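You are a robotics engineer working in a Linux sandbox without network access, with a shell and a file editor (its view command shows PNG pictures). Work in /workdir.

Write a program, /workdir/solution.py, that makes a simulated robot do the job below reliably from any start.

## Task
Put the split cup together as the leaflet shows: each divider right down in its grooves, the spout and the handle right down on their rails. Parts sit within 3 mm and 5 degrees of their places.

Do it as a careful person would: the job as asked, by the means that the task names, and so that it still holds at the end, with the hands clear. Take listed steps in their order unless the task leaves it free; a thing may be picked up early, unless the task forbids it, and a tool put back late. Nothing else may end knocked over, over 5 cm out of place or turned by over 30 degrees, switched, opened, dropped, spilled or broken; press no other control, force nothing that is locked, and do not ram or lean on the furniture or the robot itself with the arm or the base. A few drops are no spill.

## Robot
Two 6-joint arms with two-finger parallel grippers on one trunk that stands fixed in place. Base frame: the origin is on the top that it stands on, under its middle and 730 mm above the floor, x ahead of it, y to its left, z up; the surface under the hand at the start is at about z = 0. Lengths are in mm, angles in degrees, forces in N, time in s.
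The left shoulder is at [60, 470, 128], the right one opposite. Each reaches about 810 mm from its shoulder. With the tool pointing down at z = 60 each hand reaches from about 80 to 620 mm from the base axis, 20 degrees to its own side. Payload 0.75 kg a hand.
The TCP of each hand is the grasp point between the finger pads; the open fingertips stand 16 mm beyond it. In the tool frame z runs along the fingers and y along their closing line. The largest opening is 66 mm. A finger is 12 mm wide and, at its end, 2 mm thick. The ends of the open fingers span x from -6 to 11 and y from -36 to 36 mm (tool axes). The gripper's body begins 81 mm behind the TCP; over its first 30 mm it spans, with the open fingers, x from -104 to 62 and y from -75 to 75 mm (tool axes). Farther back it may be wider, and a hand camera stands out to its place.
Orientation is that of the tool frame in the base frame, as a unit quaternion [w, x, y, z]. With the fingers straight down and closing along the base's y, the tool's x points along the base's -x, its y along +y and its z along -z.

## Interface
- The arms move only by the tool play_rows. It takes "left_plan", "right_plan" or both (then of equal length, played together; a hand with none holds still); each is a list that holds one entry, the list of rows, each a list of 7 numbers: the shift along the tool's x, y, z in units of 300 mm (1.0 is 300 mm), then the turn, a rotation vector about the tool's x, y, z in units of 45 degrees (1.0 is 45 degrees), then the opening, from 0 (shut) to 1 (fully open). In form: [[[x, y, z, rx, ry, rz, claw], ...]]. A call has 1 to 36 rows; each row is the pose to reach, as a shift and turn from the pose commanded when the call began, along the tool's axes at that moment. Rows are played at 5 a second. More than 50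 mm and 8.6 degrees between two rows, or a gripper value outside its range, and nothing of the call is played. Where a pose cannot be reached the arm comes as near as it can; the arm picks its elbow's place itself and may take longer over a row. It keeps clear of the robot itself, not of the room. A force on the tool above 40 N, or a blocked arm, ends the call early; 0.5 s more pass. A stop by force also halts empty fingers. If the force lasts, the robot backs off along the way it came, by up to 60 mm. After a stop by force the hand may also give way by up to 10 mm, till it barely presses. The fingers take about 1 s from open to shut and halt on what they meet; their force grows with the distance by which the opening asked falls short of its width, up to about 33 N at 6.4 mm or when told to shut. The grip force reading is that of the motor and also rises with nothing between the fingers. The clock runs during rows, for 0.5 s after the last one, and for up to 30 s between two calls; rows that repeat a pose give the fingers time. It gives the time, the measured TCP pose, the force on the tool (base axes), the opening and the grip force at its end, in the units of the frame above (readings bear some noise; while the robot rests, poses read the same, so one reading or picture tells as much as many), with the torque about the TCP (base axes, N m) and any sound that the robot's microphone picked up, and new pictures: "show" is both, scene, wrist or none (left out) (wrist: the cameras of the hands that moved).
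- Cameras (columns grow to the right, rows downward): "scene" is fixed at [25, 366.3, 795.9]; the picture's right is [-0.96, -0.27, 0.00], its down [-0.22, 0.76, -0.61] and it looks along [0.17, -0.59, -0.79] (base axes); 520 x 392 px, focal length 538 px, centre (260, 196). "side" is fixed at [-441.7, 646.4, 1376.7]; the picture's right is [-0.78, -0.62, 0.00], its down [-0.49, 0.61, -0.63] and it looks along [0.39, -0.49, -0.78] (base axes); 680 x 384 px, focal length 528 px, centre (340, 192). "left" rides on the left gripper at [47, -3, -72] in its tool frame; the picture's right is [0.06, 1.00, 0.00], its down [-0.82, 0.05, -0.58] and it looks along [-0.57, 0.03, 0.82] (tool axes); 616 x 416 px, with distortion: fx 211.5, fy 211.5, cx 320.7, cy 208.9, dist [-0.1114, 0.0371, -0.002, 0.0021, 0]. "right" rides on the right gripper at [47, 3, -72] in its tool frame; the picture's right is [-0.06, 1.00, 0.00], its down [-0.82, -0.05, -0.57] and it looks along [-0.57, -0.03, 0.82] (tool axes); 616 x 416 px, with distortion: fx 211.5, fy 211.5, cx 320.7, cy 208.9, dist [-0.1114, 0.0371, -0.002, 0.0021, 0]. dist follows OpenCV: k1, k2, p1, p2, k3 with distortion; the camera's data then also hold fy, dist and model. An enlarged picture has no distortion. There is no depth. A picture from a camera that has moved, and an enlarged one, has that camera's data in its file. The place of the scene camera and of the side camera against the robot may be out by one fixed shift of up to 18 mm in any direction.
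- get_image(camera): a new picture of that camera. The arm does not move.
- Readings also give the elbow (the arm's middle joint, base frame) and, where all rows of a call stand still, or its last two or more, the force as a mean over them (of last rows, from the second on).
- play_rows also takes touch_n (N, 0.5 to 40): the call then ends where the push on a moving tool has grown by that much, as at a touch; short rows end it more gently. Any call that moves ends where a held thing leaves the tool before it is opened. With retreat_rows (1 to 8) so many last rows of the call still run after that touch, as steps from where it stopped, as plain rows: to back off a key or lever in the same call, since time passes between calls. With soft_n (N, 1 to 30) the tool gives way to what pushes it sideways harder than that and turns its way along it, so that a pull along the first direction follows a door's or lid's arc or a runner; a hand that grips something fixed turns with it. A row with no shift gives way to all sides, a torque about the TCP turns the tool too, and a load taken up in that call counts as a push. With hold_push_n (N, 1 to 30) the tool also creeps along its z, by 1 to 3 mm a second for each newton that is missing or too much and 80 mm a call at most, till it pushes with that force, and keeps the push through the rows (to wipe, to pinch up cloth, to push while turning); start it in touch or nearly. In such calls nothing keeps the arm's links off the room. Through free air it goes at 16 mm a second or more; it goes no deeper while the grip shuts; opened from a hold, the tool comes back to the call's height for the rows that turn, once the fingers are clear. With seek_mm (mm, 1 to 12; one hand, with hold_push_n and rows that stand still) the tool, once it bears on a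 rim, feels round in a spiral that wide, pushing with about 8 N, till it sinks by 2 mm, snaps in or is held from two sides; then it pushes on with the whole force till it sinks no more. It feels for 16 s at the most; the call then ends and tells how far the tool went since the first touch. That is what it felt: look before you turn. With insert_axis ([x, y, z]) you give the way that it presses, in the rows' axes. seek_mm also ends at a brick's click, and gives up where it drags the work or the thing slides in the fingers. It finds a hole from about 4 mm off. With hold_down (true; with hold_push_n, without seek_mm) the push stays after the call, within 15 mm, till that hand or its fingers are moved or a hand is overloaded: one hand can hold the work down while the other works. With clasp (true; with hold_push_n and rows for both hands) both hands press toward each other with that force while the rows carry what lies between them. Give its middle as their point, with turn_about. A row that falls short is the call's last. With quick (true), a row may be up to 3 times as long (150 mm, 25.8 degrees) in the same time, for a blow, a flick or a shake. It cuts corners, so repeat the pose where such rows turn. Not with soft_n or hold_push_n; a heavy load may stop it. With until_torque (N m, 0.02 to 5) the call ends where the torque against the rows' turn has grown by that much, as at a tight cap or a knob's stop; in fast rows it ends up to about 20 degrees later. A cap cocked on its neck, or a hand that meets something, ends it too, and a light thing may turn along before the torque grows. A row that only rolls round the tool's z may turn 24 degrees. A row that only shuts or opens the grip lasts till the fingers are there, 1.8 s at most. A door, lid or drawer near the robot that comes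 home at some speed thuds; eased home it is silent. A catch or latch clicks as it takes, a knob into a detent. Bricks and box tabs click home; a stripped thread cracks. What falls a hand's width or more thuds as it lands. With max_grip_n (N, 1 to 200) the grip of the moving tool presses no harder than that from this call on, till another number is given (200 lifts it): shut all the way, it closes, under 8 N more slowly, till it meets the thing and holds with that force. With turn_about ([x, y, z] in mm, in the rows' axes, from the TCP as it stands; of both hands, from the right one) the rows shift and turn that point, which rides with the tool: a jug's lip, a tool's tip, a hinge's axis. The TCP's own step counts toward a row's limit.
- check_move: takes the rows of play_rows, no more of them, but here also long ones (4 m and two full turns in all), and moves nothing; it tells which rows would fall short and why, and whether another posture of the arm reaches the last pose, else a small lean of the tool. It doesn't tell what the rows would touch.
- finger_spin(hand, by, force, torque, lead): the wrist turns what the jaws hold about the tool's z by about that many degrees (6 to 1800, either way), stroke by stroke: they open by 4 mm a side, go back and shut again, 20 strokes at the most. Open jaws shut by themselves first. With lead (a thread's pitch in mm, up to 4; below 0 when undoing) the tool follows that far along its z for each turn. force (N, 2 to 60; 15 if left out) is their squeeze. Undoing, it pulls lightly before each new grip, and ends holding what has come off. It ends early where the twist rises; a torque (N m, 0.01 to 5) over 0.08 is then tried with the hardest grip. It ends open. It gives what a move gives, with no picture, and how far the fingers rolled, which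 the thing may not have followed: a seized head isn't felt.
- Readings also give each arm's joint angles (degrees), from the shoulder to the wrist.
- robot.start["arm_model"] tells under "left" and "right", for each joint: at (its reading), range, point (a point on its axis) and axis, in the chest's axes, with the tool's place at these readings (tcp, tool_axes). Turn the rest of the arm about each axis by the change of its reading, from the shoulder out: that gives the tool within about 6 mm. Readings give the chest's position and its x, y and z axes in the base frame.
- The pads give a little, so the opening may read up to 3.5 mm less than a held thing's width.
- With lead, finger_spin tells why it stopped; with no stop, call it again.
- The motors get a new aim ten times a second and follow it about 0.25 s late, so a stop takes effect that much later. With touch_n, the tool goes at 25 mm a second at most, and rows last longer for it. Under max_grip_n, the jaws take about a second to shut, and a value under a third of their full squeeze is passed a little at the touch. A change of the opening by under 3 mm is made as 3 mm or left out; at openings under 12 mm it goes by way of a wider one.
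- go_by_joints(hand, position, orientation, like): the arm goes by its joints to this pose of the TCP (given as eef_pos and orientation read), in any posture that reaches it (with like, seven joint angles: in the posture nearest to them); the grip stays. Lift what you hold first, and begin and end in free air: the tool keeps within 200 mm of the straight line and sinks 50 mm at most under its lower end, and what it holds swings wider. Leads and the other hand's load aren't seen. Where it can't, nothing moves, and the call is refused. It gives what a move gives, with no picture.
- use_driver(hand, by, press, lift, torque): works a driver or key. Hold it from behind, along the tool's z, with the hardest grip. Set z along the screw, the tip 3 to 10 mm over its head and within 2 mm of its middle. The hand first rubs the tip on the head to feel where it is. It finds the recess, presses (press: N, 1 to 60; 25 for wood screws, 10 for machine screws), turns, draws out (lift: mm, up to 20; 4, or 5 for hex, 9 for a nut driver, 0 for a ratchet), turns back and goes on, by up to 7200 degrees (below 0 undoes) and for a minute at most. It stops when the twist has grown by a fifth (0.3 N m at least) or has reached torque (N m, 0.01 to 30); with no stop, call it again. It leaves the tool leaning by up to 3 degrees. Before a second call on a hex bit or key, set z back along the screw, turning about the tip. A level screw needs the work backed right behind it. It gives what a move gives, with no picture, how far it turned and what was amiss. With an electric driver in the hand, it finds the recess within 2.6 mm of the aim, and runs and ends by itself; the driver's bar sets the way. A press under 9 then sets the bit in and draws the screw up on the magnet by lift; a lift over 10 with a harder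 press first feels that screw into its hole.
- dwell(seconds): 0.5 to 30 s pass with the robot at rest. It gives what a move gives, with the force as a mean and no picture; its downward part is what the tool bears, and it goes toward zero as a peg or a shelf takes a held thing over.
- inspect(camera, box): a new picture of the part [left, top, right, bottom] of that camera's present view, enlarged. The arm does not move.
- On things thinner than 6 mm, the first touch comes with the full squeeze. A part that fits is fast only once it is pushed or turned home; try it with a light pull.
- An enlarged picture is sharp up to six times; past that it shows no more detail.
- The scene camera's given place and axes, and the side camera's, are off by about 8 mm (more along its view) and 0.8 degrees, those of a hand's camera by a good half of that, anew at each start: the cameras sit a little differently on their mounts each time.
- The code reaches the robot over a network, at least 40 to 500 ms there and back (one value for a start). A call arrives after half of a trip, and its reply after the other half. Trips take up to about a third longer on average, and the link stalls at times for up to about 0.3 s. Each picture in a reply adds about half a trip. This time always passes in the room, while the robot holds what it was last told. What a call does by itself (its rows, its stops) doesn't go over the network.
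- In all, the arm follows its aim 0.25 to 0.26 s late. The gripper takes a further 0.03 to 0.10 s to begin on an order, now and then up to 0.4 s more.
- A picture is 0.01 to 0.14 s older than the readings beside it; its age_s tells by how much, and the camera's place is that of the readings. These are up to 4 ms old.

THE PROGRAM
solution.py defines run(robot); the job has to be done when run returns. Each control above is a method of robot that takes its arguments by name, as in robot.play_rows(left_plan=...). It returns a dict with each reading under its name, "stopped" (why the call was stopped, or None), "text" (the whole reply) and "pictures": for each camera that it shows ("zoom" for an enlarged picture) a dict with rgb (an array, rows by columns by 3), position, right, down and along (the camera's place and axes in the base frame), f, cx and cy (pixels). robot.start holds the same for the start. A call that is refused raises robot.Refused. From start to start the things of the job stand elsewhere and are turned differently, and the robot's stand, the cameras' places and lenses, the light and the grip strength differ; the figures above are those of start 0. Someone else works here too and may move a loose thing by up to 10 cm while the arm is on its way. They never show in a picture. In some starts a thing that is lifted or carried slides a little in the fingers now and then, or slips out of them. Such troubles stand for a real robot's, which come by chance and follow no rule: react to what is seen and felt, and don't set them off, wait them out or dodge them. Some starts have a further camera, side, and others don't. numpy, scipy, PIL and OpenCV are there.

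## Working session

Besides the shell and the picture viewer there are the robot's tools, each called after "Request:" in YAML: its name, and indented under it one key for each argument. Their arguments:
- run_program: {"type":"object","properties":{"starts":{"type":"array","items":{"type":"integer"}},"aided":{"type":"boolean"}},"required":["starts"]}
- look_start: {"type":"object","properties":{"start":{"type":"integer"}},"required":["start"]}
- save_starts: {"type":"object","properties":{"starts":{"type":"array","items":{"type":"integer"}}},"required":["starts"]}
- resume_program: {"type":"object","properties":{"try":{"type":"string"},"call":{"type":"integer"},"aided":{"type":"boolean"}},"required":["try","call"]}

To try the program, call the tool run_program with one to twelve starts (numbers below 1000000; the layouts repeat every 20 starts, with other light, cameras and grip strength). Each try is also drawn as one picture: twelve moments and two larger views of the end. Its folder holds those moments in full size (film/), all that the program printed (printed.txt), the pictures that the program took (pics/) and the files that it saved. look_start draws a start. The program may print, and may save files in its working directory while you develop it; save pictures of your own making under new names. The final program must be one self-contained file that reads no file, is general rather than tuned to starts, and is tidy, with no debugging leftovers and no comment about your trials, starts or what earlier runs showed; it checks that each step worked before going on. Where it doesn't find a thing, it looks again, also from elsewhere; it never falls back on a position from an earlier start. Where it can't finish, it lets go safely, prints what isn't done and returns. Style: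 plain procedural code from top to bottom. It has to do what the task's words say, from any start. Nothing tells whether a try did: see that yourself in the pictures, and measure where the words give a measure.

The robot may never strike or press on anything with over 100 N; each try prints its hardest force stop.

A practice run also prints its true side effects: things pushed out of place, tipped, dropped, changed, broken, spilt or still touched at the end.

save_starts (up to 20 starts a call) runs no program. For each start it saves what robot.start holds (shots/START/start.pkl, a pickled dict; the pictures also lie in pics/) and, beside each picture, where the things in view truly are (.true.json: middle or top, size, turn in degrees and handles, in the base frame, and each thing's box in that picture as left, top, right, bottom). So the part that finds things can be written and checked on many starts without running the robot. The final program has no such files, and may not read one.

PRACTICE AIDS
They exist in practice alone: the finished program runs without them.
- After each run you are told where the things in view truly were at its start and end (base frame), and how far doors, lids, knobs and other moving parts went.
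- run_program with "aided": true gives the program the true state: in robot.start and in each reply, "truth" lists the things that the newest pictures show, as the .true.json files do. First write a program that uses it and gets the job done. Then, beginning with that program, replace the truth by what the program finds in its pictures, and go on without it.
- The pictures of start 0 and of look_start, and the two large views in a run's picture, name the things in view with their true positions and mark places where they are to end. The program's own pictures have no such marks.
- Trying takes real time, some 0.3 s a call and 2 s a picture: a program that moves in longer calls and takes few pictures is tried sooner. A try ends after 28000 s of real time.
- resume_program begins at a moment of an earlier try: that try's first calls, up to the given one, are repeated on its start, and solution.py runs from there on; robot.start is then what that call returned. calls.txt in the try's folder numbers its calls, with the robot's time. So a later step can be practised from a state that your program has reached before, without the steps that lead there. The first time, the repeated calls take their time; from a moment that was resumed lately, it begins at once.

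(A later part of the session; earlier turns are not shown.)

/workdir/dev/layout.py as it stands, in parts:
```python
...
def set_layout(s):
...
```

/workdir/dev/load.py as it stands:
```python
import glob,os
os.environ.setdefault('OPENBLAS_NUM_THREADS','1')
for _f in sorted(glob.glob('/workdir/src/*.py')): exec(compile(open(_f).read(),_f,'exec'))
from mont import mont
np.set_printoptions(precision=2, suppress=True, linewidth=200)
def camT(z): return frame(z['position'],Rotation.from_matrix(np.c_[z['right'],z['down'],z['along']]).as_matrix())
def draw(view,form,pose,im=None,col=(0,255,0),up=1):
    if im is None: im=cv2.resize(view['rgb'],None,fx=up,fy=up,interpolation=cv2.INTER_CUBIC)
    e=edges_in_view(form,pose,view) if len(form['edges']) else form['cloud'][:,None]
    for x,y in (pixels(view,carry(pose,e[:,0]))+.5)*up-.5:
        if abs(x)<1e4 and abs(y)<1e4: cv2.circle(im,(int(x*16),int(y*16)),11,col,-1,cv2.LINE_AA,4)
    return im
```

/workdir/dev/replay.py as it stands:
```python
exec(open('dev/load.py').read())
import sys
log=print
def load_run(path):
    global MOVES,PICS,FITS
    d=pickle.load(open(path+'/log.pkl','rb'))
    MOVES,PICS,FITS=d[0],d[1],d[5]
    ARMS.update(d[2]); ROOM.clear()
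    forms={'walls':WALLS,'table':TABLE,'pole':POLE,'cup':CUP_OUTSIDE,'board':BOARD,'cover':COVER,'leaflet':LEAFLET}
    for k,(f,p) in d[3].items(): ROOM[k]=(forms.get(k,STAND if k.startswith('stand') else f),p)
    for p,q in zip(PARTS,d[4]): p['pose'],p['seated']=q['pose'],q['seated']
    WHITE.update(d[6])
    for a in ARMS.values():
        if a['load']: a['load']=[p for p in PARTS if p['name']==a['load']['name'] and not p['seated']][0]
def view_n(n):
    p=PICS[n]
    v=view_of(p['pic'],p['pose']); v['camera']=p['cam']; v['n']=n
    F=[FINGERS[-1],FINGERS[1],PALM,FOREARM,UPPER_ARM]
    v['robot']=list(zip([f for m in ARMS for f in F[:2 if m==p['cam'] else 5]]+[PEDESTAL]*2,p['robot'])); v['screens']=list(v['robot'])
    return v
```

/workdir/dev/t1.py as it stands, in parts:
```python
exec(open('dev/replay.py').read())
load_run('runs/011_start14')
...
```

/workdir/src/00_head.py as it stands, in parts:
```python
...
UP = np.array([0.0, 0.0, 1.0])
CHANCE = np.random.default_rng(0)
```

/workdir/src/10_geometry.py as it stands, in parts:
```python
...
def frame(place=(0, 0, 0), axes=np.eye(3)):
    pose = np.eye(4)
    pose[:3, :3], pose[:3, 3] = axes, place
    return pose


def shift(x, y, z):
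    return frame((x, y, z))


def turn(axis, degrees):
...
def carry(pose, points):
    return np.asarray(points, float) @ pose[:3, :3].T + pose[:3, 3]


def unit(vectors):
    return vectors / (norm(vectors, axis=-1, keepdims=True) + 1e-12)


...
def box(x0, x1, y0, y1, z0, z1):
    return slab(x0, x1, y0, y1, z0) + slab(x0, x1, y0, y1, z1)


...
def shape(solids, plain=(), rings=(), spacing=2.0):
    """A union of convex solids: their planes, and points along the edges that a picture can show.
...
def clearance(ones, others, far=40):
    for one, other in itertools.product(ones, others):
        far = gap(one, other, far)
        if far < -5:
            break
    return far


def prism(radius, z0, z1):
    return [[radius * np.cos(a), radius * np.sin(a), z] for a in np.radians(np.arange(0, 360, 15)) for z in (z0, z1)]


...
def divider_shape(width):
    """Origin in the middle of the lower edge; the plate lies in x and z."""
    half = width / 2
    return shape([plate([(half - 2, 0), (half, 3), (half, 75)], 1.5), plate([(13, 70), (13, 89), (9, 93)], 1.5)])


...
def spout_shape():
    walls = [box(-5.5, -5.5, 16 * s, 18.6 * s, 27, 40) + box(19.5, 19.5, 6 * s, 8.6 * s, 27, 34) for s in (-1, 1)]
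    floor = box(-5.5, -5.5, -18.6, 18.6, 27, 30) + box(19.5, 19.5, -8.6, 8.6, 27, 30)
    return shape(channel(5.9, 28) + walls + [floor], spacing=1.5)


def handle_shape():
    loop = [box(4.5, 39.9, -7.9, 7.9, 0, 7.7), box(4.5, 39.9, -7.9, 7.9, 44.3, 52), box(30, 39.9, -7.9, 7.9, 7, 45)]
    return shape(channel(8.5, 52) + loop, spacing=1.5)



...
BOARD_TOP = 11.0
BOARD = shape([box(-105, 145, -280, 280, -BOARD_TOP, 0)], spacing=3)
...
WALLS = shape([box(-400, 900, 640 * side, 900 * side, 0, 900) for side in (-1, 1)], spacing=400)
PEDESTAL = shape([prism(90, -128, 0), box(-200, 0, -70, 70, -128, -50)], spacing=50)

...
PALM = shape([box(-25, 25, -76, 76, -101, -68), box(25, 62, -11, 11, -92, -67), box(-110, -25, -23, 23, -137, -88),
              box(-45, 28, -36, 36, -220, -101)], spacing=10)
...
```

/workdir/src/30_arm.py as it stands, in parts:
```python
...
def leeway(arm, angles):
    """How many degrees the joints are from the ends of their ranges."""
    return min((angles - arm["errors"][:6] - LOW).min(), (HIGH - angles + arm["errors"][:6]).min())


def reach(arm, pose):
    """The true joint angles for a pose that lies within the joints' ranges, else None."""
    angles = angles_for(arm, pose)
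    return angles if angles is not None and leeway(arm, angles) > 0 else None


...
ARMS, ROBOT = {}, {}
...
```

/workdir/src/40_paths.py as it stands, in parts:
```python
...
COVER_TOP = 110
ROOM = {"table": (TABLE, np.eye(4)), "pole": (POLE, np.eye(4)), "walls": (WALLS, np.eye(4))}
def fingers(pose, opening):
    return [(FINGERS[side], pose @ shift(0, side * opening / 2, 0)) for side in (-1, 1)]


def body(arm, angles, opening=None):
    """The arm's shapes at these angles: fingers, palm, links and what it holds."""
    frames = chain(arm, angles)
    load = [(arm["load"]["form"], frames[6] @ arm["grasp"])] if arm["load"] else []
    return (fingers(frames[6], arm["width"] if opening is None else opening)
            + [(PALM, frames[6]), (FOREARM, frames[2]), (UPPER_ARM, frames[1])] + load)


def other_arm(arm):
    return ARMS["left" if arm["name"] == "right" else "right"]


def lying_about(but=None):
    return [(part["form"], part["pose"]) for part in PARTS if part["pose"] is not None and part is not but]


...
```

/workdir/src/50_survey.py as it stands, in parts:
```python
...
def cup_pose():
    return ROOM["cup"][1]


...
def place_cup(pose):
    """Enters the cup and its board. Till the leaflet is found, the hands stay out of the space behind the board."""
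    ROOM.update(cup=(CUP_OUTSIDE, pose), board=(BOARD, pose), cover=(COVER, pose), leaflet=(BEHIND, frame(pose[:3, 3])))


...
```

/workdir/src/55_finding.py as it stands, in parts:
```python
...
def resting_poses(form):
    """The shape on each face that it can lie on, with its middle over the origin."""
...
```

View /workdir/v/a.png

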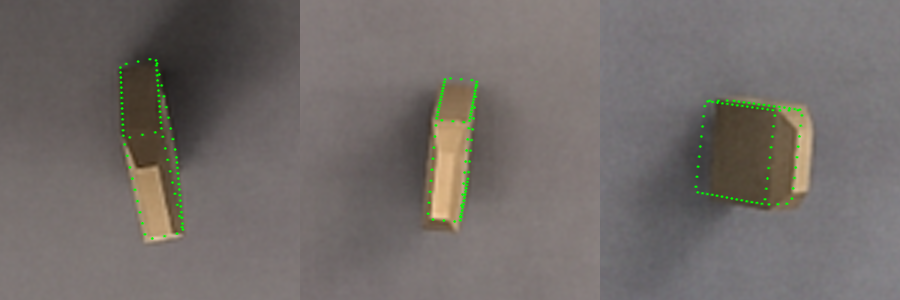

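```bash
cd /workdir && cp -r src src_old1 && cat > src/15_kit.py <<'EOF'


# ---------------------------------------------------------------- the parts, in the leaflet's order

def grip(axis, x0, x1, y0, y1, z0, z1, cost=0):
    """A block of a part that the fingers can close on, along this axis of the part."""
    axes = np.roll(np.eye(3), 1 - "xyz".index(axis), axis=1)
    size = np.array([x1 - x0, y1 - y0, z1 - z0]) @ axes
    return {"frame": frame(((x0 + x1) / 2, (y0 + y1) / 2, (z0 + z1) / 2), axes), "size": size, "cost": cost}


def new_part(name, form, colour, seat, entry, twins, grips):
    """seat: its place on the cup. entry: how far above that it meets its groove or rail. twins: its symmetries."""
    return {"name": name, "form": form, "colour": colour, "seat": seat, "entry": entry, "twins": [np.eye(4)] + twins,
            "grips": grips, "pose": None, "seated": False}


def new_divider(size, colour, width, groove):
    return new_part(size + " divider", divider_shape(width), colour, shift(groove, 0, 4) @ turn("z", 90), 76, [turn("z", 180)],
                    [grip("y", -9, 9, -1.5, 1.5, 81, 93), grip("x", -13, 13, -1.5, 1.5, 79, 89, 30)])


SPOUT_GRIPS = [grip("y", -5.5, -1.5, -18.6, 18.6, 28, 40), grip("y", -5.5, 5.5, -8.9, 8.9, 0, 16, 5),
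               grip("x", -5.5, 5.5, -8.9, 8.9, 0, 16, 8), grip("x", -5.5, 19.5, -8.6, 8.6, 27, 33, 15),
               grip("z", -5.5, 5.5, -8.9, 8.9, 0, 30, 15)]
HANDLE_GRIPS = [grip("y", -5.5, 5.5, -11.5, 11.5, 36, 52), grip("y", 10, 32, -7.9, 7.9, 44.3, 52, 4),
                grip("y", 30, 39.9, -7.9, 7.9, 18, 34, 8), grip("x", -5.5, 39.9, -7.9, 7.9, 38, 52, 12),
                grip("x", 30, 39.9, -7.9, 7.9, 18, 34, 12), grip("z", 12, 24, -7.9, 7.9, 44.3, 52, 10),
                grip("z", 12, 28, -7.9, 7.9, 0, 52, 12)]
PARTS = [new_divider("wide", "teal", 81, 0),
         new_divider("medium", "yellow", 75.7, 13), new_divider("medium", "yellow", 75.7, -13),
         new_divider("narrow", "red", 59.8, 26), new_divider("narrow", "red", 59.8, -26),
         new_part("spout", spout_shape(), "blue", shift(0, 50.5, 50) @ turn("z", 90), 24, [], SPOUT_GRIPS),
         new_part("handle", handle_shape(), "black", shift(0, -50.5, 18) @ turn("z", -90), 48,
                  [shift(0, 0, 52) @ turn("x", 180)], HANDLE_GRIPS)]
EOF
cat > src/60_planning.py <<'EOF'


# ---------------------------------------------------------------- choosing a grasp

TIP = np.array([2.3, 0, 17])
SAFE = COVER_TOP + 18
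BALL = shape([prism(2, 5, 9)])


def grasps(part):
    """All ways in which the fingers fit on the part: the tool's pose in the part's frame, and how far they may open."""
    if "grasps" not in part:
        part["grasps"], itself = [], [(part["form"], np.eye(4))]
        twins = [twin for twin in part["twins"] if twin[2, 2] < 0] + [np.eye(4)]
        for place, angle, deep, flip in itertools.product(part["grips"], range(0, 360, 10), (7, 4, 1.4, -2), (0, 180)):
            width, way = place["size"][1], turn("y", angle)
            bite = deep + (place["size"] / 2 / (abs(way[:3, 2]) + 1e-6)).min()
            hand = place["frame"] @ way @ turn("z", flip) @ shift(-TIP[0], 0, deep - TIP[2])
            if bite < 2.5 or clearance(fingers(hand, width + 1), itself, 1) < 0.2:
                continue
            spares = [spare for spare in (18, 11, 6) if width + spare <= 66 and all(
                clearance(fingers(hand @ shift(0, 0, -back), width + spare), itself, 3) > 2 for back in (0, 8, 20))]
            part["grasps"] += [{"hand": twin @ hand, "width": width, "spares": spares, "bite": bite,
                                "cost": place["cost"] + 120 / bite + 2 * (7 - deep)} for twin in twins if spares]
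    return part["grasps"]


def slant(pose):
    return np.degrees(np.arccos(np.clip(-pose[2, 2], -1, 1)))


def strain(arm, pose, lean=1):
    """A cost for a leaning tool and for joints near their ends; infinite where the pose is out of reach."""
    angles = reach(arm, pose) if lean * slant(pose) < 62 else None
    if angles is None:
        return np.inf
    return lean * (0.2 * slant(pose) + 0.008 * slant(pose) ** 2) + 60 / (1.5 + leeway(arm, angles) / 2)


def surroundings(part):
    """The floor, and all else that the hand has to keep off when it is down among the things."""
    floor = [ROOM["table"], ROOM["board"]]
    return floor, [piece for name, piece in ROOM.items() if name not in ("table", "board", "cover")] + lying_about(part)


def backed_out(hand):
    """The pose back along the tool's axis at which the fingertips are above all things."""
    return hand @ shift(0, 0, -max(60, (SAFE + 8 - carry(hand, TIP)[2]) / max(-hand[2, 2], 0.4)))


def way_in(arm, part, hand, grasp, more=()):
    """The cost of the straight way along the tool's axis to or from this pose, and the opening for it; or None."""
    floor, things = surroundings(part)
    things, far = things + list(more), norm(backed_out(hand)[:3, 3] - hand[:3, 3])
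    postures = [reach(arm, hand @ shift(0, 0, -back)) for back in (0, 12, 30, *np.arange(far, 40, -30))]
    if any(angles is None for angles in postures) or np.ptp(postures, axis=0).max() > 90:
        return None
    best = None
    for spare in grasp["spares"]:
        opening = grasp["width"] + spare
        under = clearance(fingers(hand, opening), floor, 8)
        beside = under > -0.3 and min(clearance(fingers(hand @ shift(0, 0, -back), opening), things, 10) for back in (0, 6, 14, 25, 45, 70))
        if beside > 1.5:
            best = min(filter(None, (best, (12 / (under + 1) + 30 / beside + 90 / spare, opening))))
    room = best and min(clearance(body(dict(arm, load=None), angles)[2:], floor + things, 25) for angles in postures)
    return (best[0] + 150 / room, best[1]) if best and room > 9 else None


def way_up(arm, part, pose, hand):
    """Stops for the tool that lift the part from this pose to above all things; None if there are none."""
    _, things = surroundings(part)
    first = 31 if pose[2, 2] > 0.99 else 14
    rise = max(first, SAFE - min(carry(pose, part["form"]["cloud"])[:, 2].min(), carry(hand, TIP)[2] - 8))
    for rest in (UP, hand[:3, 2] / hand[2, 2]):
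        motions = [shift(*first * UP + rest * (rise - first) * share) for share in (0, 0.25, 0.5, 0.75, 1)]
        postures = [reach(arm, motion @ hand) for motion in motions]
        if all(angles is not None for angles in postures) and np.ptp(postures, axis=0).max() < 90 and all(
                clearance(body(dict(arm, load=None), angles, 20) + [(part["form"], motion @ pose)], things, 3) > 2.5
                for angles, motion in zip(postures, motions)):
            return [motions[0] @ hand, motions[-1] @ hand]
    return None


def taking(arm, part, grasp, pose):
    """How this grasp would take the part at this pose, or set it down there; None if it can't."""
    hand = pose @ grasp["hand"]
    way = strain(arm, hand) < np.inf and way_in(arm, part, hand, grasp)
    lift = way and way_up(arm, part, pose, hand)
    if not lift:
        return None
    return {"cost": way[0] + strain(arm, hand), "arm": arm, "grasp": grasp, "pose": pose, "opening": way[1], "lift": lift}


def seats(part):
    return [cup_pose() @ part["seat"] @ twin for twin in part["twins"]]


def hovering(part, seat):
    return shift(0, 0, SAFE - BOARD_TOP - part["seat"][2, 3]) @ seat


def seating(arm, part, grasp):
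    """How this grasp would put the part on its seat: the height to let go at, and the opening; None if it can't."""
    _, things = surroundings(part)
    ways = []
    for seat in seats(part):
        hand = seat @ grasp["hand"]
        effort = max(strain(arm, hand), strain(arm, hovering(part, seat) @ grasp["hand"]))
        for short in (1, 5, 10, 16, 24, 34) if effort < np.inf else ():
            if part["entry"] - short < 12 or ways and 3 * short + effort + 12 > min(way["cost"] for way in ways):
                break
            way = way_in(arm, part, shift(0, 0, short) @ hand, grasp)
            if way and all(clearance(fingers(shift(0, 0, short + more) @ hand, grasp["width"]), things, 2) > 1.5 for more in (8, 20, 40)):
                ways.append({"cost": way[0] + effort + 3 * short, "arm": arm, "grasp": grasp, "seat": seat, "short": short, "opening": way[1]})
    return cheapest(ways)


def cheapest(ways):
    return min(filter(None, ways), key=lambda way: way["cost"], default=None)


def best_seatings(arm, part):
    """Some of the best grasps of this arm for seating the part, with a few for each grip."""
    offers = [(grasp["cost"] + min(strain(arm, seat @ grasp["hand"]) for seat in seats(part)), grasp) for grasp in grasps(part)]
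    ways = []
    for effort, grasp in sorted(offers, key=lambda offer: offer[0]):
        if effort < 110 and sum(way["grasp"]["width"] == grasp["width"] for way in ways) < 14:
            ways += filter(None, [seating(arm, part, grasp)])
    return sorted(ways, key=lambda way: way["cost"] + way["grasp"]["cost"])


def meetings(giver, first, second):
    """Poses of a part in the air at which two hands, given in its frame, would come to it from their own sides."""
    across = unit(first[:3, 2] - second[:3, 2])
    up = unit(np.cross(across, np.cross(across, first[:3, 2] + second[:3, 2] + 0.01 * first[:3, 0])))
    back = inv(frame((first[:3, 3] + second[:3, 3]) / 2, np.c_[across, np.cross(up, across), up]))
    side = np.sign(giver["shoulder"][1])
    return [shift(x, 0, z) @ turn("z", -side * azimuth) @ turn("y", pitch) @ turn("x", roll) @ back for x, z, azimuth, pitch, roll in
            itertools.product((210, 280), (190, 240), range(50, 131, 20), (-20, 0, 20), range(0, 360, 30))]


def passing(giver, part, grasp, seatings):
    """How the part would go from this grasp into one of the other hand that seats it; None if it can't."""
    def hand_shapes(one):
        return fingers(one["hand"], one["width"] + one["spares"][-1]) + [(PALM, one["hand"])]

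    taker = other_arm(giver)
    for way in seatings:
        new = way["grasp"]
        if grasp["hand"][:3, 2] @ new["hand"][:3, 2] > 0.5 or clearance(hand_shapes(grasp), hand_shapes(new), 4) < 3:
            continue
        offers = [(strain(giver, pose @ grasp["hand"], 0) + strain(taker, pose @ new["hand"], 0), pose)
                  for pose in meetings(giver, grasp["hand"], new["hand"])]
        for effort, pose in sorted(offers, key=lambda offer: offer[0])[:12]:
            if effort == np.inf:
                break
            holds = [body(dict(arm, load=None), reach(arm, pose @ one["hand"]), one["width"]) for arm, one in ((giver, grasp), (taker, new))]
            comes = way_in(taker, part, pose @ new["hand"], new, holds[0])
            goes = comes and way_in(giver, part, pose @ grasp["hand"], grasp, holds[1])
            if goes and clearance(holds[0] + holds[1] + [(part["form"], pose)], [ROOM["cover"]]) > 15:
                return {"cost": 30 + way["cost"] + new["cost"] + 0.5 * (effort + comes[0] + goes[0]), "meeting": pose,
                        "grasp": new, "opening": comes[1], "letting go": goes[1]}
    return None


def setting_down(arm, part, grasp, attitude):
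    """How the part would be set down in this attitude at the most open place on the board; None if it can't."""
    form, things = part["form"], surroundings(part)[1]
    places = [carry(cup_pose(), (x, y, 0)) for x in range(-60, 101, 20) for y in range(-220, 221, 20)]
    places.sort(key=lambda place: 0.05 * norm(place[:2] - [240, 0]) - clearance([(BALL, frame(place))], things, form["radius"] + 15))
    lying = frame(axes=attitude[:3, :3])
    lying = shift(*-carry(lying, form["middle"])[:2], -carry(lying, form["cloud"])[:, 2].min()) @ lying
    for place in places[:40]:
        poses = [frame(place) @ turn("z", angle) @ lying for angle in range(0, 360, 30)]
        way = cheapest(taking(arm, part, grasp, pose) for pose in poses if clearance([(form, pose)], things, 6) > 5)
        if way:
            return way
    return None


def plan_for(part):
    """The best way to take the part: with a grasp that seats it, or else one from which the other hand can take it."""
    offers = [(grasp["cost"] + strain(arm, part["pose"] @ grasp["hand"]), arm, grasp) for arm in ARMS.values() for grasp in grasps(part)]
    offers = [(cost, min(strain(arm, seat @ grasp["hand"]) for seat in seats(part)), arm, grasp) for cost, arm, grasp in offers if cost < np.inf]
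    plans = []
    for first, second, arm, grasp in sorted(offers, key=lambda offer: offer[0] + offer[1]):
        take = second < np.inf and len(plans) < 16 and taking(arm, part, grasp, part["pose"])
        then = take and seating(arm, part, grasp)
        if then:
            plans.append(dict(take, cost=grasp["cost"] + take["cost"] + then["cost"], then=then))
    if plans and cheapest(plans)["cost"] < 170:
        return cheapest(plans)
    takes = [taking(arm, part, grasp, part["pose"]) for _, _, arm, grasp in sorted(offers, key=lambda offer: offer[0])[:250]]
    seatings, passes = {name: best_seatings(arm, part) for name, arm in ARMS.items()}, 0
    for take in sorted(filter(None, takes), key=lambda take: take["cost"] + take["grasp"]["cost"])[:40]:
        then = passes < 4 and passing(take["arm"], part, take["grasp"], seatings[other_arm(take["arm"])["name"]])
        plans.append(dict(take, cost=take["grasp"]["cost"] + take["cost"] + (then["cost"] if then else 999), then=then))
        passes += bool(then)
    return cheapest(plans)
EOF
python - <<'EOF'
def sub(f,a,b):
    s=open(f).read(); assert a in s,(f,a); open(f,'w').write(s.replace(a,b,1))
sub('src/10_geometry.py','''STAND = ''','''PEG = shape([box(89, 101, 78, 84, 0, 17)], spacing=3)
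STAND = ''')
sub('src/10_geometry.py','prism(90, -128, 0),','prism(95, -128, 0), prism(135, -128, -110),')
sub('src/50_survey.py','board=(BOARD, pose), cover','board=(BOARD, pose), peg=(PEG, pose), cover')
sub('dev/replay.py',"forms={","forms={'peg':PEG,")
EOF
cat > dev/plan_rand.py <<'EOF'
exec(open('dev/layout.py').read())
def drop(p,s,k,gapy=True):
    """random resting pose of attitude k"""
    f=p['form']; R=resting_poses(f)[k]
    for _ in range(500):
        c=cup_pose()[:3,3]
        x=CHANCE.uniform(160,185) if gapy else CHANCE.uniform(60,125)
        y=CHANCE.uniform(20,130)*(1 if p['name']!='handle' else -1)
        pose=shift(c[0]+x,c[1]+y,0 if gapy else 11)@turn('z',CHANCE.uniform(0,360))@R
        if clearance([(f,pose)],[ROOM['board']]*gapy+surroundings(p)[1],1)>0: return pose
def describe(p,pl):
    if not pl: return 'NONE'
    g=pl['grasp']; t=pl['then']
    s=f"{pl['arm']['name'][0]} c{pl['cost']:.0f} w{g['width']:.0f} b{g['bite']:.0f} {slant(p['pose']@g['hand']):.0f}"
    return s+(' ASIDE' if not t else f"/{slant(t['seat']@g['hand']):.0f} s{t['short']}" if 'seat' in t else f" PASS w{t['grasp']['width']:.0f}")
if __name__=='__main__':
  for i in (5,6,0):
    t0=time.time(); print(PARTS[i]['name'],len(grasps(PARTS[i])),round(time.time()-t0),[r[2,:3].round(2).tolist() for r in resting_poses(PARTS[i]['form'])])
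  for s in (0,10):
    set_layout(s)
    for p in PARTS[:5]+[PARTS[6]]:
        t0=time.time(); print(p['name'],describe(p,plan_for(p)),round(time.time()-t0)); p['pose']=seats(p)[0]
EOF
python dev/plan_rand.py
```

```text
spout 866 2 [[0.0, -0.94, 0.34], [-0.37, -0.91, 0.18], [0.0, 0.94, 0.34], [-0.37, 0.91, 0.18], [0.0, 0.0, 1.0], [1.0, 0.0, 0.0], [-0.37, 0.93, -0.0], [-0.89, 0.0, 0.46], [-0.23, 0.0, -0.97], [-1.0, 0.0, 0.0], [-0.37, -0.93, -0.0]]
handle 2470 3 [[-1.0, 0.0, 0.0], [-0.1, 0.99, 0.0], [-0.0, 0.0, -1.0], [1.0, 0.0, 0.0], [0.0, 1.0, 0.0], [0.0, 0.0, 1.0], [0.0, -1.0, 0.0], [-0.1, -0.99, 0.0]]
wide divider 348 1 [[0.83, 0.0, 0.55], [1.0, 0.0, 0.0], [0.5, 0.0, -0.87], [0.0, 0.0, 1.0], [0.0, 1.0, 0.0], [-1.0, 0.0, 0.0], [-0.83, 0.0, 0.55], [0.0, -1.0, 0.0], [-0.5, 0.0, -0.87], [-0.0, 0.0, -1.0]]
wide divider r c53 w3 b13 0/0 s1 1
medium divider l c126 w3 b13 20/20 s10 3
medium divider r c94 w3 b10 0/0 s5 3
narrow divider r c113 w3 b13 20/20 s10 3
narrow divider r c93 w3 b10 0/0 s5 3
handle r c57 w16 b11 0/0 s1 2
wide divider r c59 w3 b13 10/10 s1 1
medium divider l c149 w3 b12 40/40 s10 2
medium divider r c92 w3 b10 0/0 s5 3
narrow divider r c132 w3 b11 30/30 s10 2
narrow divider r c92 w3 b10 0/0 s5 3
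handle r c55 w16 b11 0/0 s1 3
```

```bash
cd /workdir && cat > dev/t1.py <<'EOF'
__name__='x'
exec(open('dev/plan_rand.py').read())
for s in map(int,sys.argv[1:]):
    set_layout(s)
    for p in PARTS[:5]: p['pose']=seats(p)[0]
    for i,ks in ((5,(1,3,5,7,8,4)),(6,(1,7,3,5))):
        p=PARTS[i]
        for k in ks:
            out=[]
            for n in range(3):
                p['pose']=drop(p,s,k); t0=time.time()
                out.append(describe(p,plan_for(p))+f" ({time.time()-t0:.0f}s)" if p['pose'] is not None else '-')
            print(s,p['name'],k,' | '.join(out),flush=True)
        p['pose']=seats(p)[0]
EOF
(python dev/t1.py 0 > v/o0.txt &) ; python dev/t1.py 10 > v/o1.txt; sleep 20; cat v/o0.txt v/o1.txt
```

```text
0 spout 1 NONE (6s) | r c172 w11 b13 21 PASS w37 (9s) | NONE (5s)
0 spout 3 r c208 w11 b10 21 PASS w25 (9s) | NONE (5s) | NONE (5s)
0 spout 5 NONE (4s) | l c133 w18 b9 0 PASS w37 (5s) | l c160 w18 b7 20 PASS w37 (6s)
0 spout 7 l c177 w30 b7 27 PASS w37 (7s) | r c124 w37 b7 23/40 s1 (1s) | r c213 w30 b4 29 PASS w37 (5s)
0 spout 8 l c132 w18 b15 13 PASS w37 (12s) | l c132 w18 b15 13 PASS w37 (11s) | r c132 w18 b15 13 PASS w37 (10s)
0 spout 4 r c107 w25 b10 0/0 s10 (4s) | r c66 w37 b13 10/10 s1 (2s) | r c62 w37 b13 10/10 s1 (2s)
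0 handle 1 - | - | -
0 handle 7 - | - | -
0 handle 3 r c136 w16 b12 50/40 s1 (4s) | r c212 w16 b18 10 PASS w23 (14s) | r c212 w16 b12 0 PASS w23 (14s)
0 handle 5 r c58 w16 b11 0/0 s1 (2s) | r c67 w16 b11 10/10 s1 (3s) | r c62 w16 b11 0/0 s1 (2s)
10 spout 1 NONE (5s) | l c166 w11 b13 24 PASS w37 (5s) | NONE (4s)
10 spout 3 r c207 w11 b7 21 PASS w37 (4s) | NONE (4s) | r c173 w11 b13 24 PASS w37 (8s)
10 spout 5 NONE (4s) | NONE (4s) | NONE (4s)
10 spout 7 r c217 w30 b4 33 PASS w37 (5s) | l c1120 w30 b4 33 ASIDE (5s) | r c96 w37 b11 33/30 s1 (2s)
10 spout 8 r c138 w18 b15 23 PASS w37 (8s) | l c138 w11 b16 33 PASS w37 (6s) | l c138 w18 b15 23 PASS w37 (8s)
10 spout 4 r c131 w25 b7 20/20 s10 (1s) | r c1039 w37 b13 20 ASIDE (7s) | r c73 w37 b13 20/20 s1 (1s)
10 handle 1 r c1050 w52 b15 4 ASIDE (14s) | - | r c248 w52 b15 16 PASS w23 (11s)
10 handle 7 r c1049 w52 b15 14 ASIDE (11s) | r c246 w52 b15 16 PASS w23 (11s) | r c246 w52 b15 16 PASS w23 (10s)
10 handle 3 r c146 w16 b13 30/60 s5 (4s) | r c234 w52 b15 10 PASS w23 (14s) | r c200 w16 b15 30/60 s24 (15s)
10 handle 5 r c63 w16 b11 0/0 s1 (2s) | r c65 w16 b11 0/0 s1 (2s) | r c63 w16 b11 0/0 s1 (2s)
```

```bash
cd /workdir && cat > dev/why.py <<'EOF'
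from collections import Counter
def why(p):
    floor,things=surroundings(p); C=Counter()
    for arm in ARMS.values():
        for g in grasps(p):
            hand=p['pose']@g['hand']
            if slant(hand)>62: continue
            if strain(arm,hand)==np.inf: C[round(g['width']),'reach']+=1; continue
            w=way_in(arm,p,hand,g)
            if not w:
                op=g['width']+g['spares'][-1]
                under=clearance(fingers(hand,op),floor,8); beside=clearance(fingers(hand,op),things,10); B=body(arm,reach(arm,hand))[2:]
                C[round(g['width']),'under' if under<-.3 else 'beside' if beside<1.5 else 'roomfloor' if clearance(B,floor,25)<9 else 'roomleaf' if clearance(B,[ROOM['leaflet']],25)<9 else 'room' if clearance(B,things,25)<9 else 'way']+=1; continue
            C[round(g['width']),'ok' if way_up(arm,p,p['pose'],hand) else 'up']+=1
    return ' '.join(f'{w}{r}:{n}' for (w,r),n in sorted(C.items()))
EOF
cat > dev/t1.py <<'EOF'
__name__='x'
exec(open('dev/plan_rand.py').read()); exec(open('dev/why.py').read())
for s in (0,10):
    set_layout(s)
    for p in PARTS[:5]: p['pose']=seats(p)[0]
    p=PARTS[5]
    for k in (1,5):
        for n in range(4):
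            p['pose']=drop(p,s,k); m=carry(inv(cup_pose())@p['pose'],p['form']['middle'])
            print(s,k,m[:2].round(),'zaxis',p['pose'][:2,2].round(1),why(p))
EOF
python dev/t1.py
```

```text
0 1 [176.  50.] zaxis [0.1 1. ] 11beside:41 11reach:53 11under:6 25beside:54 25reach:106 25under:20 30room:2 30under:18
0 1 [164. 115.] zaxis [-0.1 -1. ] 11ok:34 11reach:40 11room:9 11roomfloor:3 11roomleaf:2 11under:12 25reach:84 25under:96 30reach:20
0 1 [167.  66.] zaxis [0.2 1. ] 11beside:1 11reach:53 11roomfloor:9 11roomleaf:30 11under:7 25beside:53 25reach:107 25under:20 30under:20
0 1 [163.  94.] zaxis [ 0.5 -0.8] 11ok:18 11reach:19 11under:59 11way:4 25beside:12 25ok:21 25reach:54 25roomleaf:7 25under:84 25way:2 30beside:3 30reach:17
0 5 [165. 124.] zaxis [ 0.7 -0.7] 18reach:94 18under:38 37beside:3 37reach:99 37under:54
0 5 [171. 125.] zaxis [ 1. -0.] 18ok:23 18reach:11 18roomleaf:16 18under:77 18way:5 37beside:2 37reach:72 37under:82
0 5 [171.  88.] zaxis [-1.  0.] 18beside:8 18ok:10 18reach:91 18roomleaf:15 18under:8 37ok:1 37reach:66 37roomleaf:2 37under:86 37way:1
0 5 [172.  78.] zaxis [-0.2  1. ] 18beside:37 18reach:59 18roomleaf:12 18under:24 37reach:72 37under:84
10 1 [161. 101.] zaxis [ 0.3 -0.9] 11ok:10 11reach:74 11under:13 11way:3 25beside:1 25ok:6 25reach:110 25roomleaf:2 25under:61 30reach:20
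10 1 [169.  67.] zaxis [0.6 0.8] 11reach:60 11roomfloor:6 11roomleaf:14 11under:20 25beside:24 25reach:148 25under:8 30under:20
10 1 [182.  45.] zaxis [-0.4  0.9] 11reach:100 25beside:11 25reach:161 25under:8 30reach:20
10 1 [167.  84.] zaxis [-0. -1.] 11beside:4 11ok:33 11reach:43 11roomfloor:3 11under:12 11up:5 25ok:8 25reach:86 25under:85 25way:1 30reach:20
10 5 [172.  76.] zaxis [-0.2  1. ] 18beside:22 18reach:91 18under:19 37reach:96 37under:60
10 5 [168. 108.] zaxis [-0.2 -1. ] 18beside:19 18reach:89 18roomleaf:2 18under:22 37reach:98 37under:58
10 5 [163. 100.] zaxis [ 0.2 -1. ] 18reach:83 18under:49 37reach:96 37under:60
10 5 [164.  85.] zaxis [0.3 0.9] 18reach:84 18under:48 37reach:102 37under:54
```

```bash
cd /workdir && python - <<'EOF'
def sub(f,a,b):
    s=open(f).read(); assert a in s,(f,a); open(f,'w').write(s.replace(a,b,1))
sub('src/15_kit.py','''               grip("z", -5.5, 5.5, -8.9, 8.9, 0, 30, 15)]''','''               grip("z", -5.5, 5.5, -8.9, 8.9, 0, 30, 15),
               grip("z", -5.5, 3, 12.5, 18.6, 27, 40, 20), grip("z", -5.5, 3, -18.6, -12.5, 27, 40, 20),
               grip("z", 11, 19.5, 6, 11, 27, 37, 20), grip("z", 11, 19.5, -11, -6, 27, 37, 20)]''')
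EOF
cat > dev/t1.py <<'EOF'
__name__='x'
exec(open('dev/plan_rand.py').read())
for s in map(int,sys.argv[1:]):
    set_layout(s)
    for p in PARTS[:5]: p['pose']=seats(p)[0]
    for i,ks,g,N in ((5,(1,3,5),True,5),(5,(1,5,7,8),False,2),(6,(1,),False,3),(4,(4,),False,4)):
        p=PARTS[i]
        for k in ks:
            out=[]
            for n in range(N):
                p['pose']=drop(p,s,k,g) if i>4 else (lambda q:q)(shift(cup_pose()[0,3]+CHANCE.uniform(0,60),cup_pose()[1,3]+CHANCE.choice([-1,1])*135,11)@turn('z',CHANCE.uniform(0,360))@resting_poses(p['form'])[int(np.argmax([r[2,1] for r in resting_poses(p['form'])]))])
                out.append(describe(p,plan_for(p)) if p['pose'] is not None else '-')
            print(s,p['name'],k,g,' | '.join(out),flush=True)
        p['pose']=seats(p)[0]
EOF
(python dev/t1.py 0 > v/o0.txt &) ; python dev/t1.py 10 > v/o1.txt; sleep 30; cat v/o0.txt v/o1.txt
```

```text
0 spout 1 True r c230 w13 b5 13 PASS w25 | r c172 w11 b13 21 PASS w37 | r c228 w13 b5 13 PASS w25 | r c175 w11 b13 24 PASS w37 | r c228 w13 b5 13 PASS w25
0 spout 3 True l c232 w13 b5 10 PASS w25 | r c163 w11 b13 24 PASS w37 | l c162 w11 b11 37 PASS w37 | l c168 w11 b13 24 PASS w37 | l c231 w13 b5 10 PASS w25
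0 spout 5 True r c154 w10 b8 10 PASS w37 | l c141 w10 b11 10 PASS w37 | r c154 w10 b11 0 PASS w37 | r c146 w10 b11 0 PASS w37 | NONE
0 spout 1 False l c151 w11 b13 30 PASS w37 | r c170 w11 b13 24 PASS w37
0 spout 5 False NONE | l c130 w18 b9 0 PASS w37
0 spout 7 False r c121 w37 b10 13/50 s5 | l c184 w37 b9 27 PASS w25
0 spout 8 False r c129 w18 b16 7 PASS w37 | l c134 w11 b16 24 PASS w37
0 handle 1 False r c219 w45 b12 6 PASS w23 | r c240 w52 b15 16 PASS w23 | r c224 w45 b12 6 PASS w23
0 narrow divider 4 False l c252 w26 b3 0 PASS w3 | r c1134 w26 b3 0 ASIDE | NONE | NONE
10 spout 1 True r c238 w13 b5 13 PASS w25 | l c166 w11 b13 24 PASS w37 | r c235 w13 b5 13 PASS w25 | r c268 w13 b3 30 PASS w25 | l c267 w13 b3 30 PASS w25
10 spout 3 True r c173 w11 b13 24 PASS w37 | l c164 w11 b11 37 PASS w37 | r c1115 w13 b3 30 ASIDE | l c270 w13 b3 30 PASS w25 | l c279 w13 b3 30 PASS w25
10 spout 5 True r c190 w10 b6 30 PASS w37 | l c159 w10 b9 20 PASS w37 | r c190 w10 b6 30 PASS w37 | l c158 w10 b9 20 PASS w37 | l c167 w10 b9 30 PASS w37
10 spout 1 False l c217 w11 b11 23 PASS w25 | r c226 w13 b7 24 PASS w25
10 spout 5 False r c152 w18 b9 0 PASS w37 | NONE
10 spout 7 False r c156 w37 b4 13/50 s5 | r c149 w18 b10 17 PASS w37
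10 spout 8 False l c123 w18 b16 7 PASS w37 | l c125 w18 b16 17 PASS w37
10 handle 1 False r c222 w45 b7 31/60 s24 | r c234 w45 b12 6 PASS w23 | r c235 w45 b15 12 PASS w23
10 narrow divider 4 False l c258 w26 b3 0 PASS w3 | r c1112 w26 b3 0 ASIDE | NONE | NONE
```

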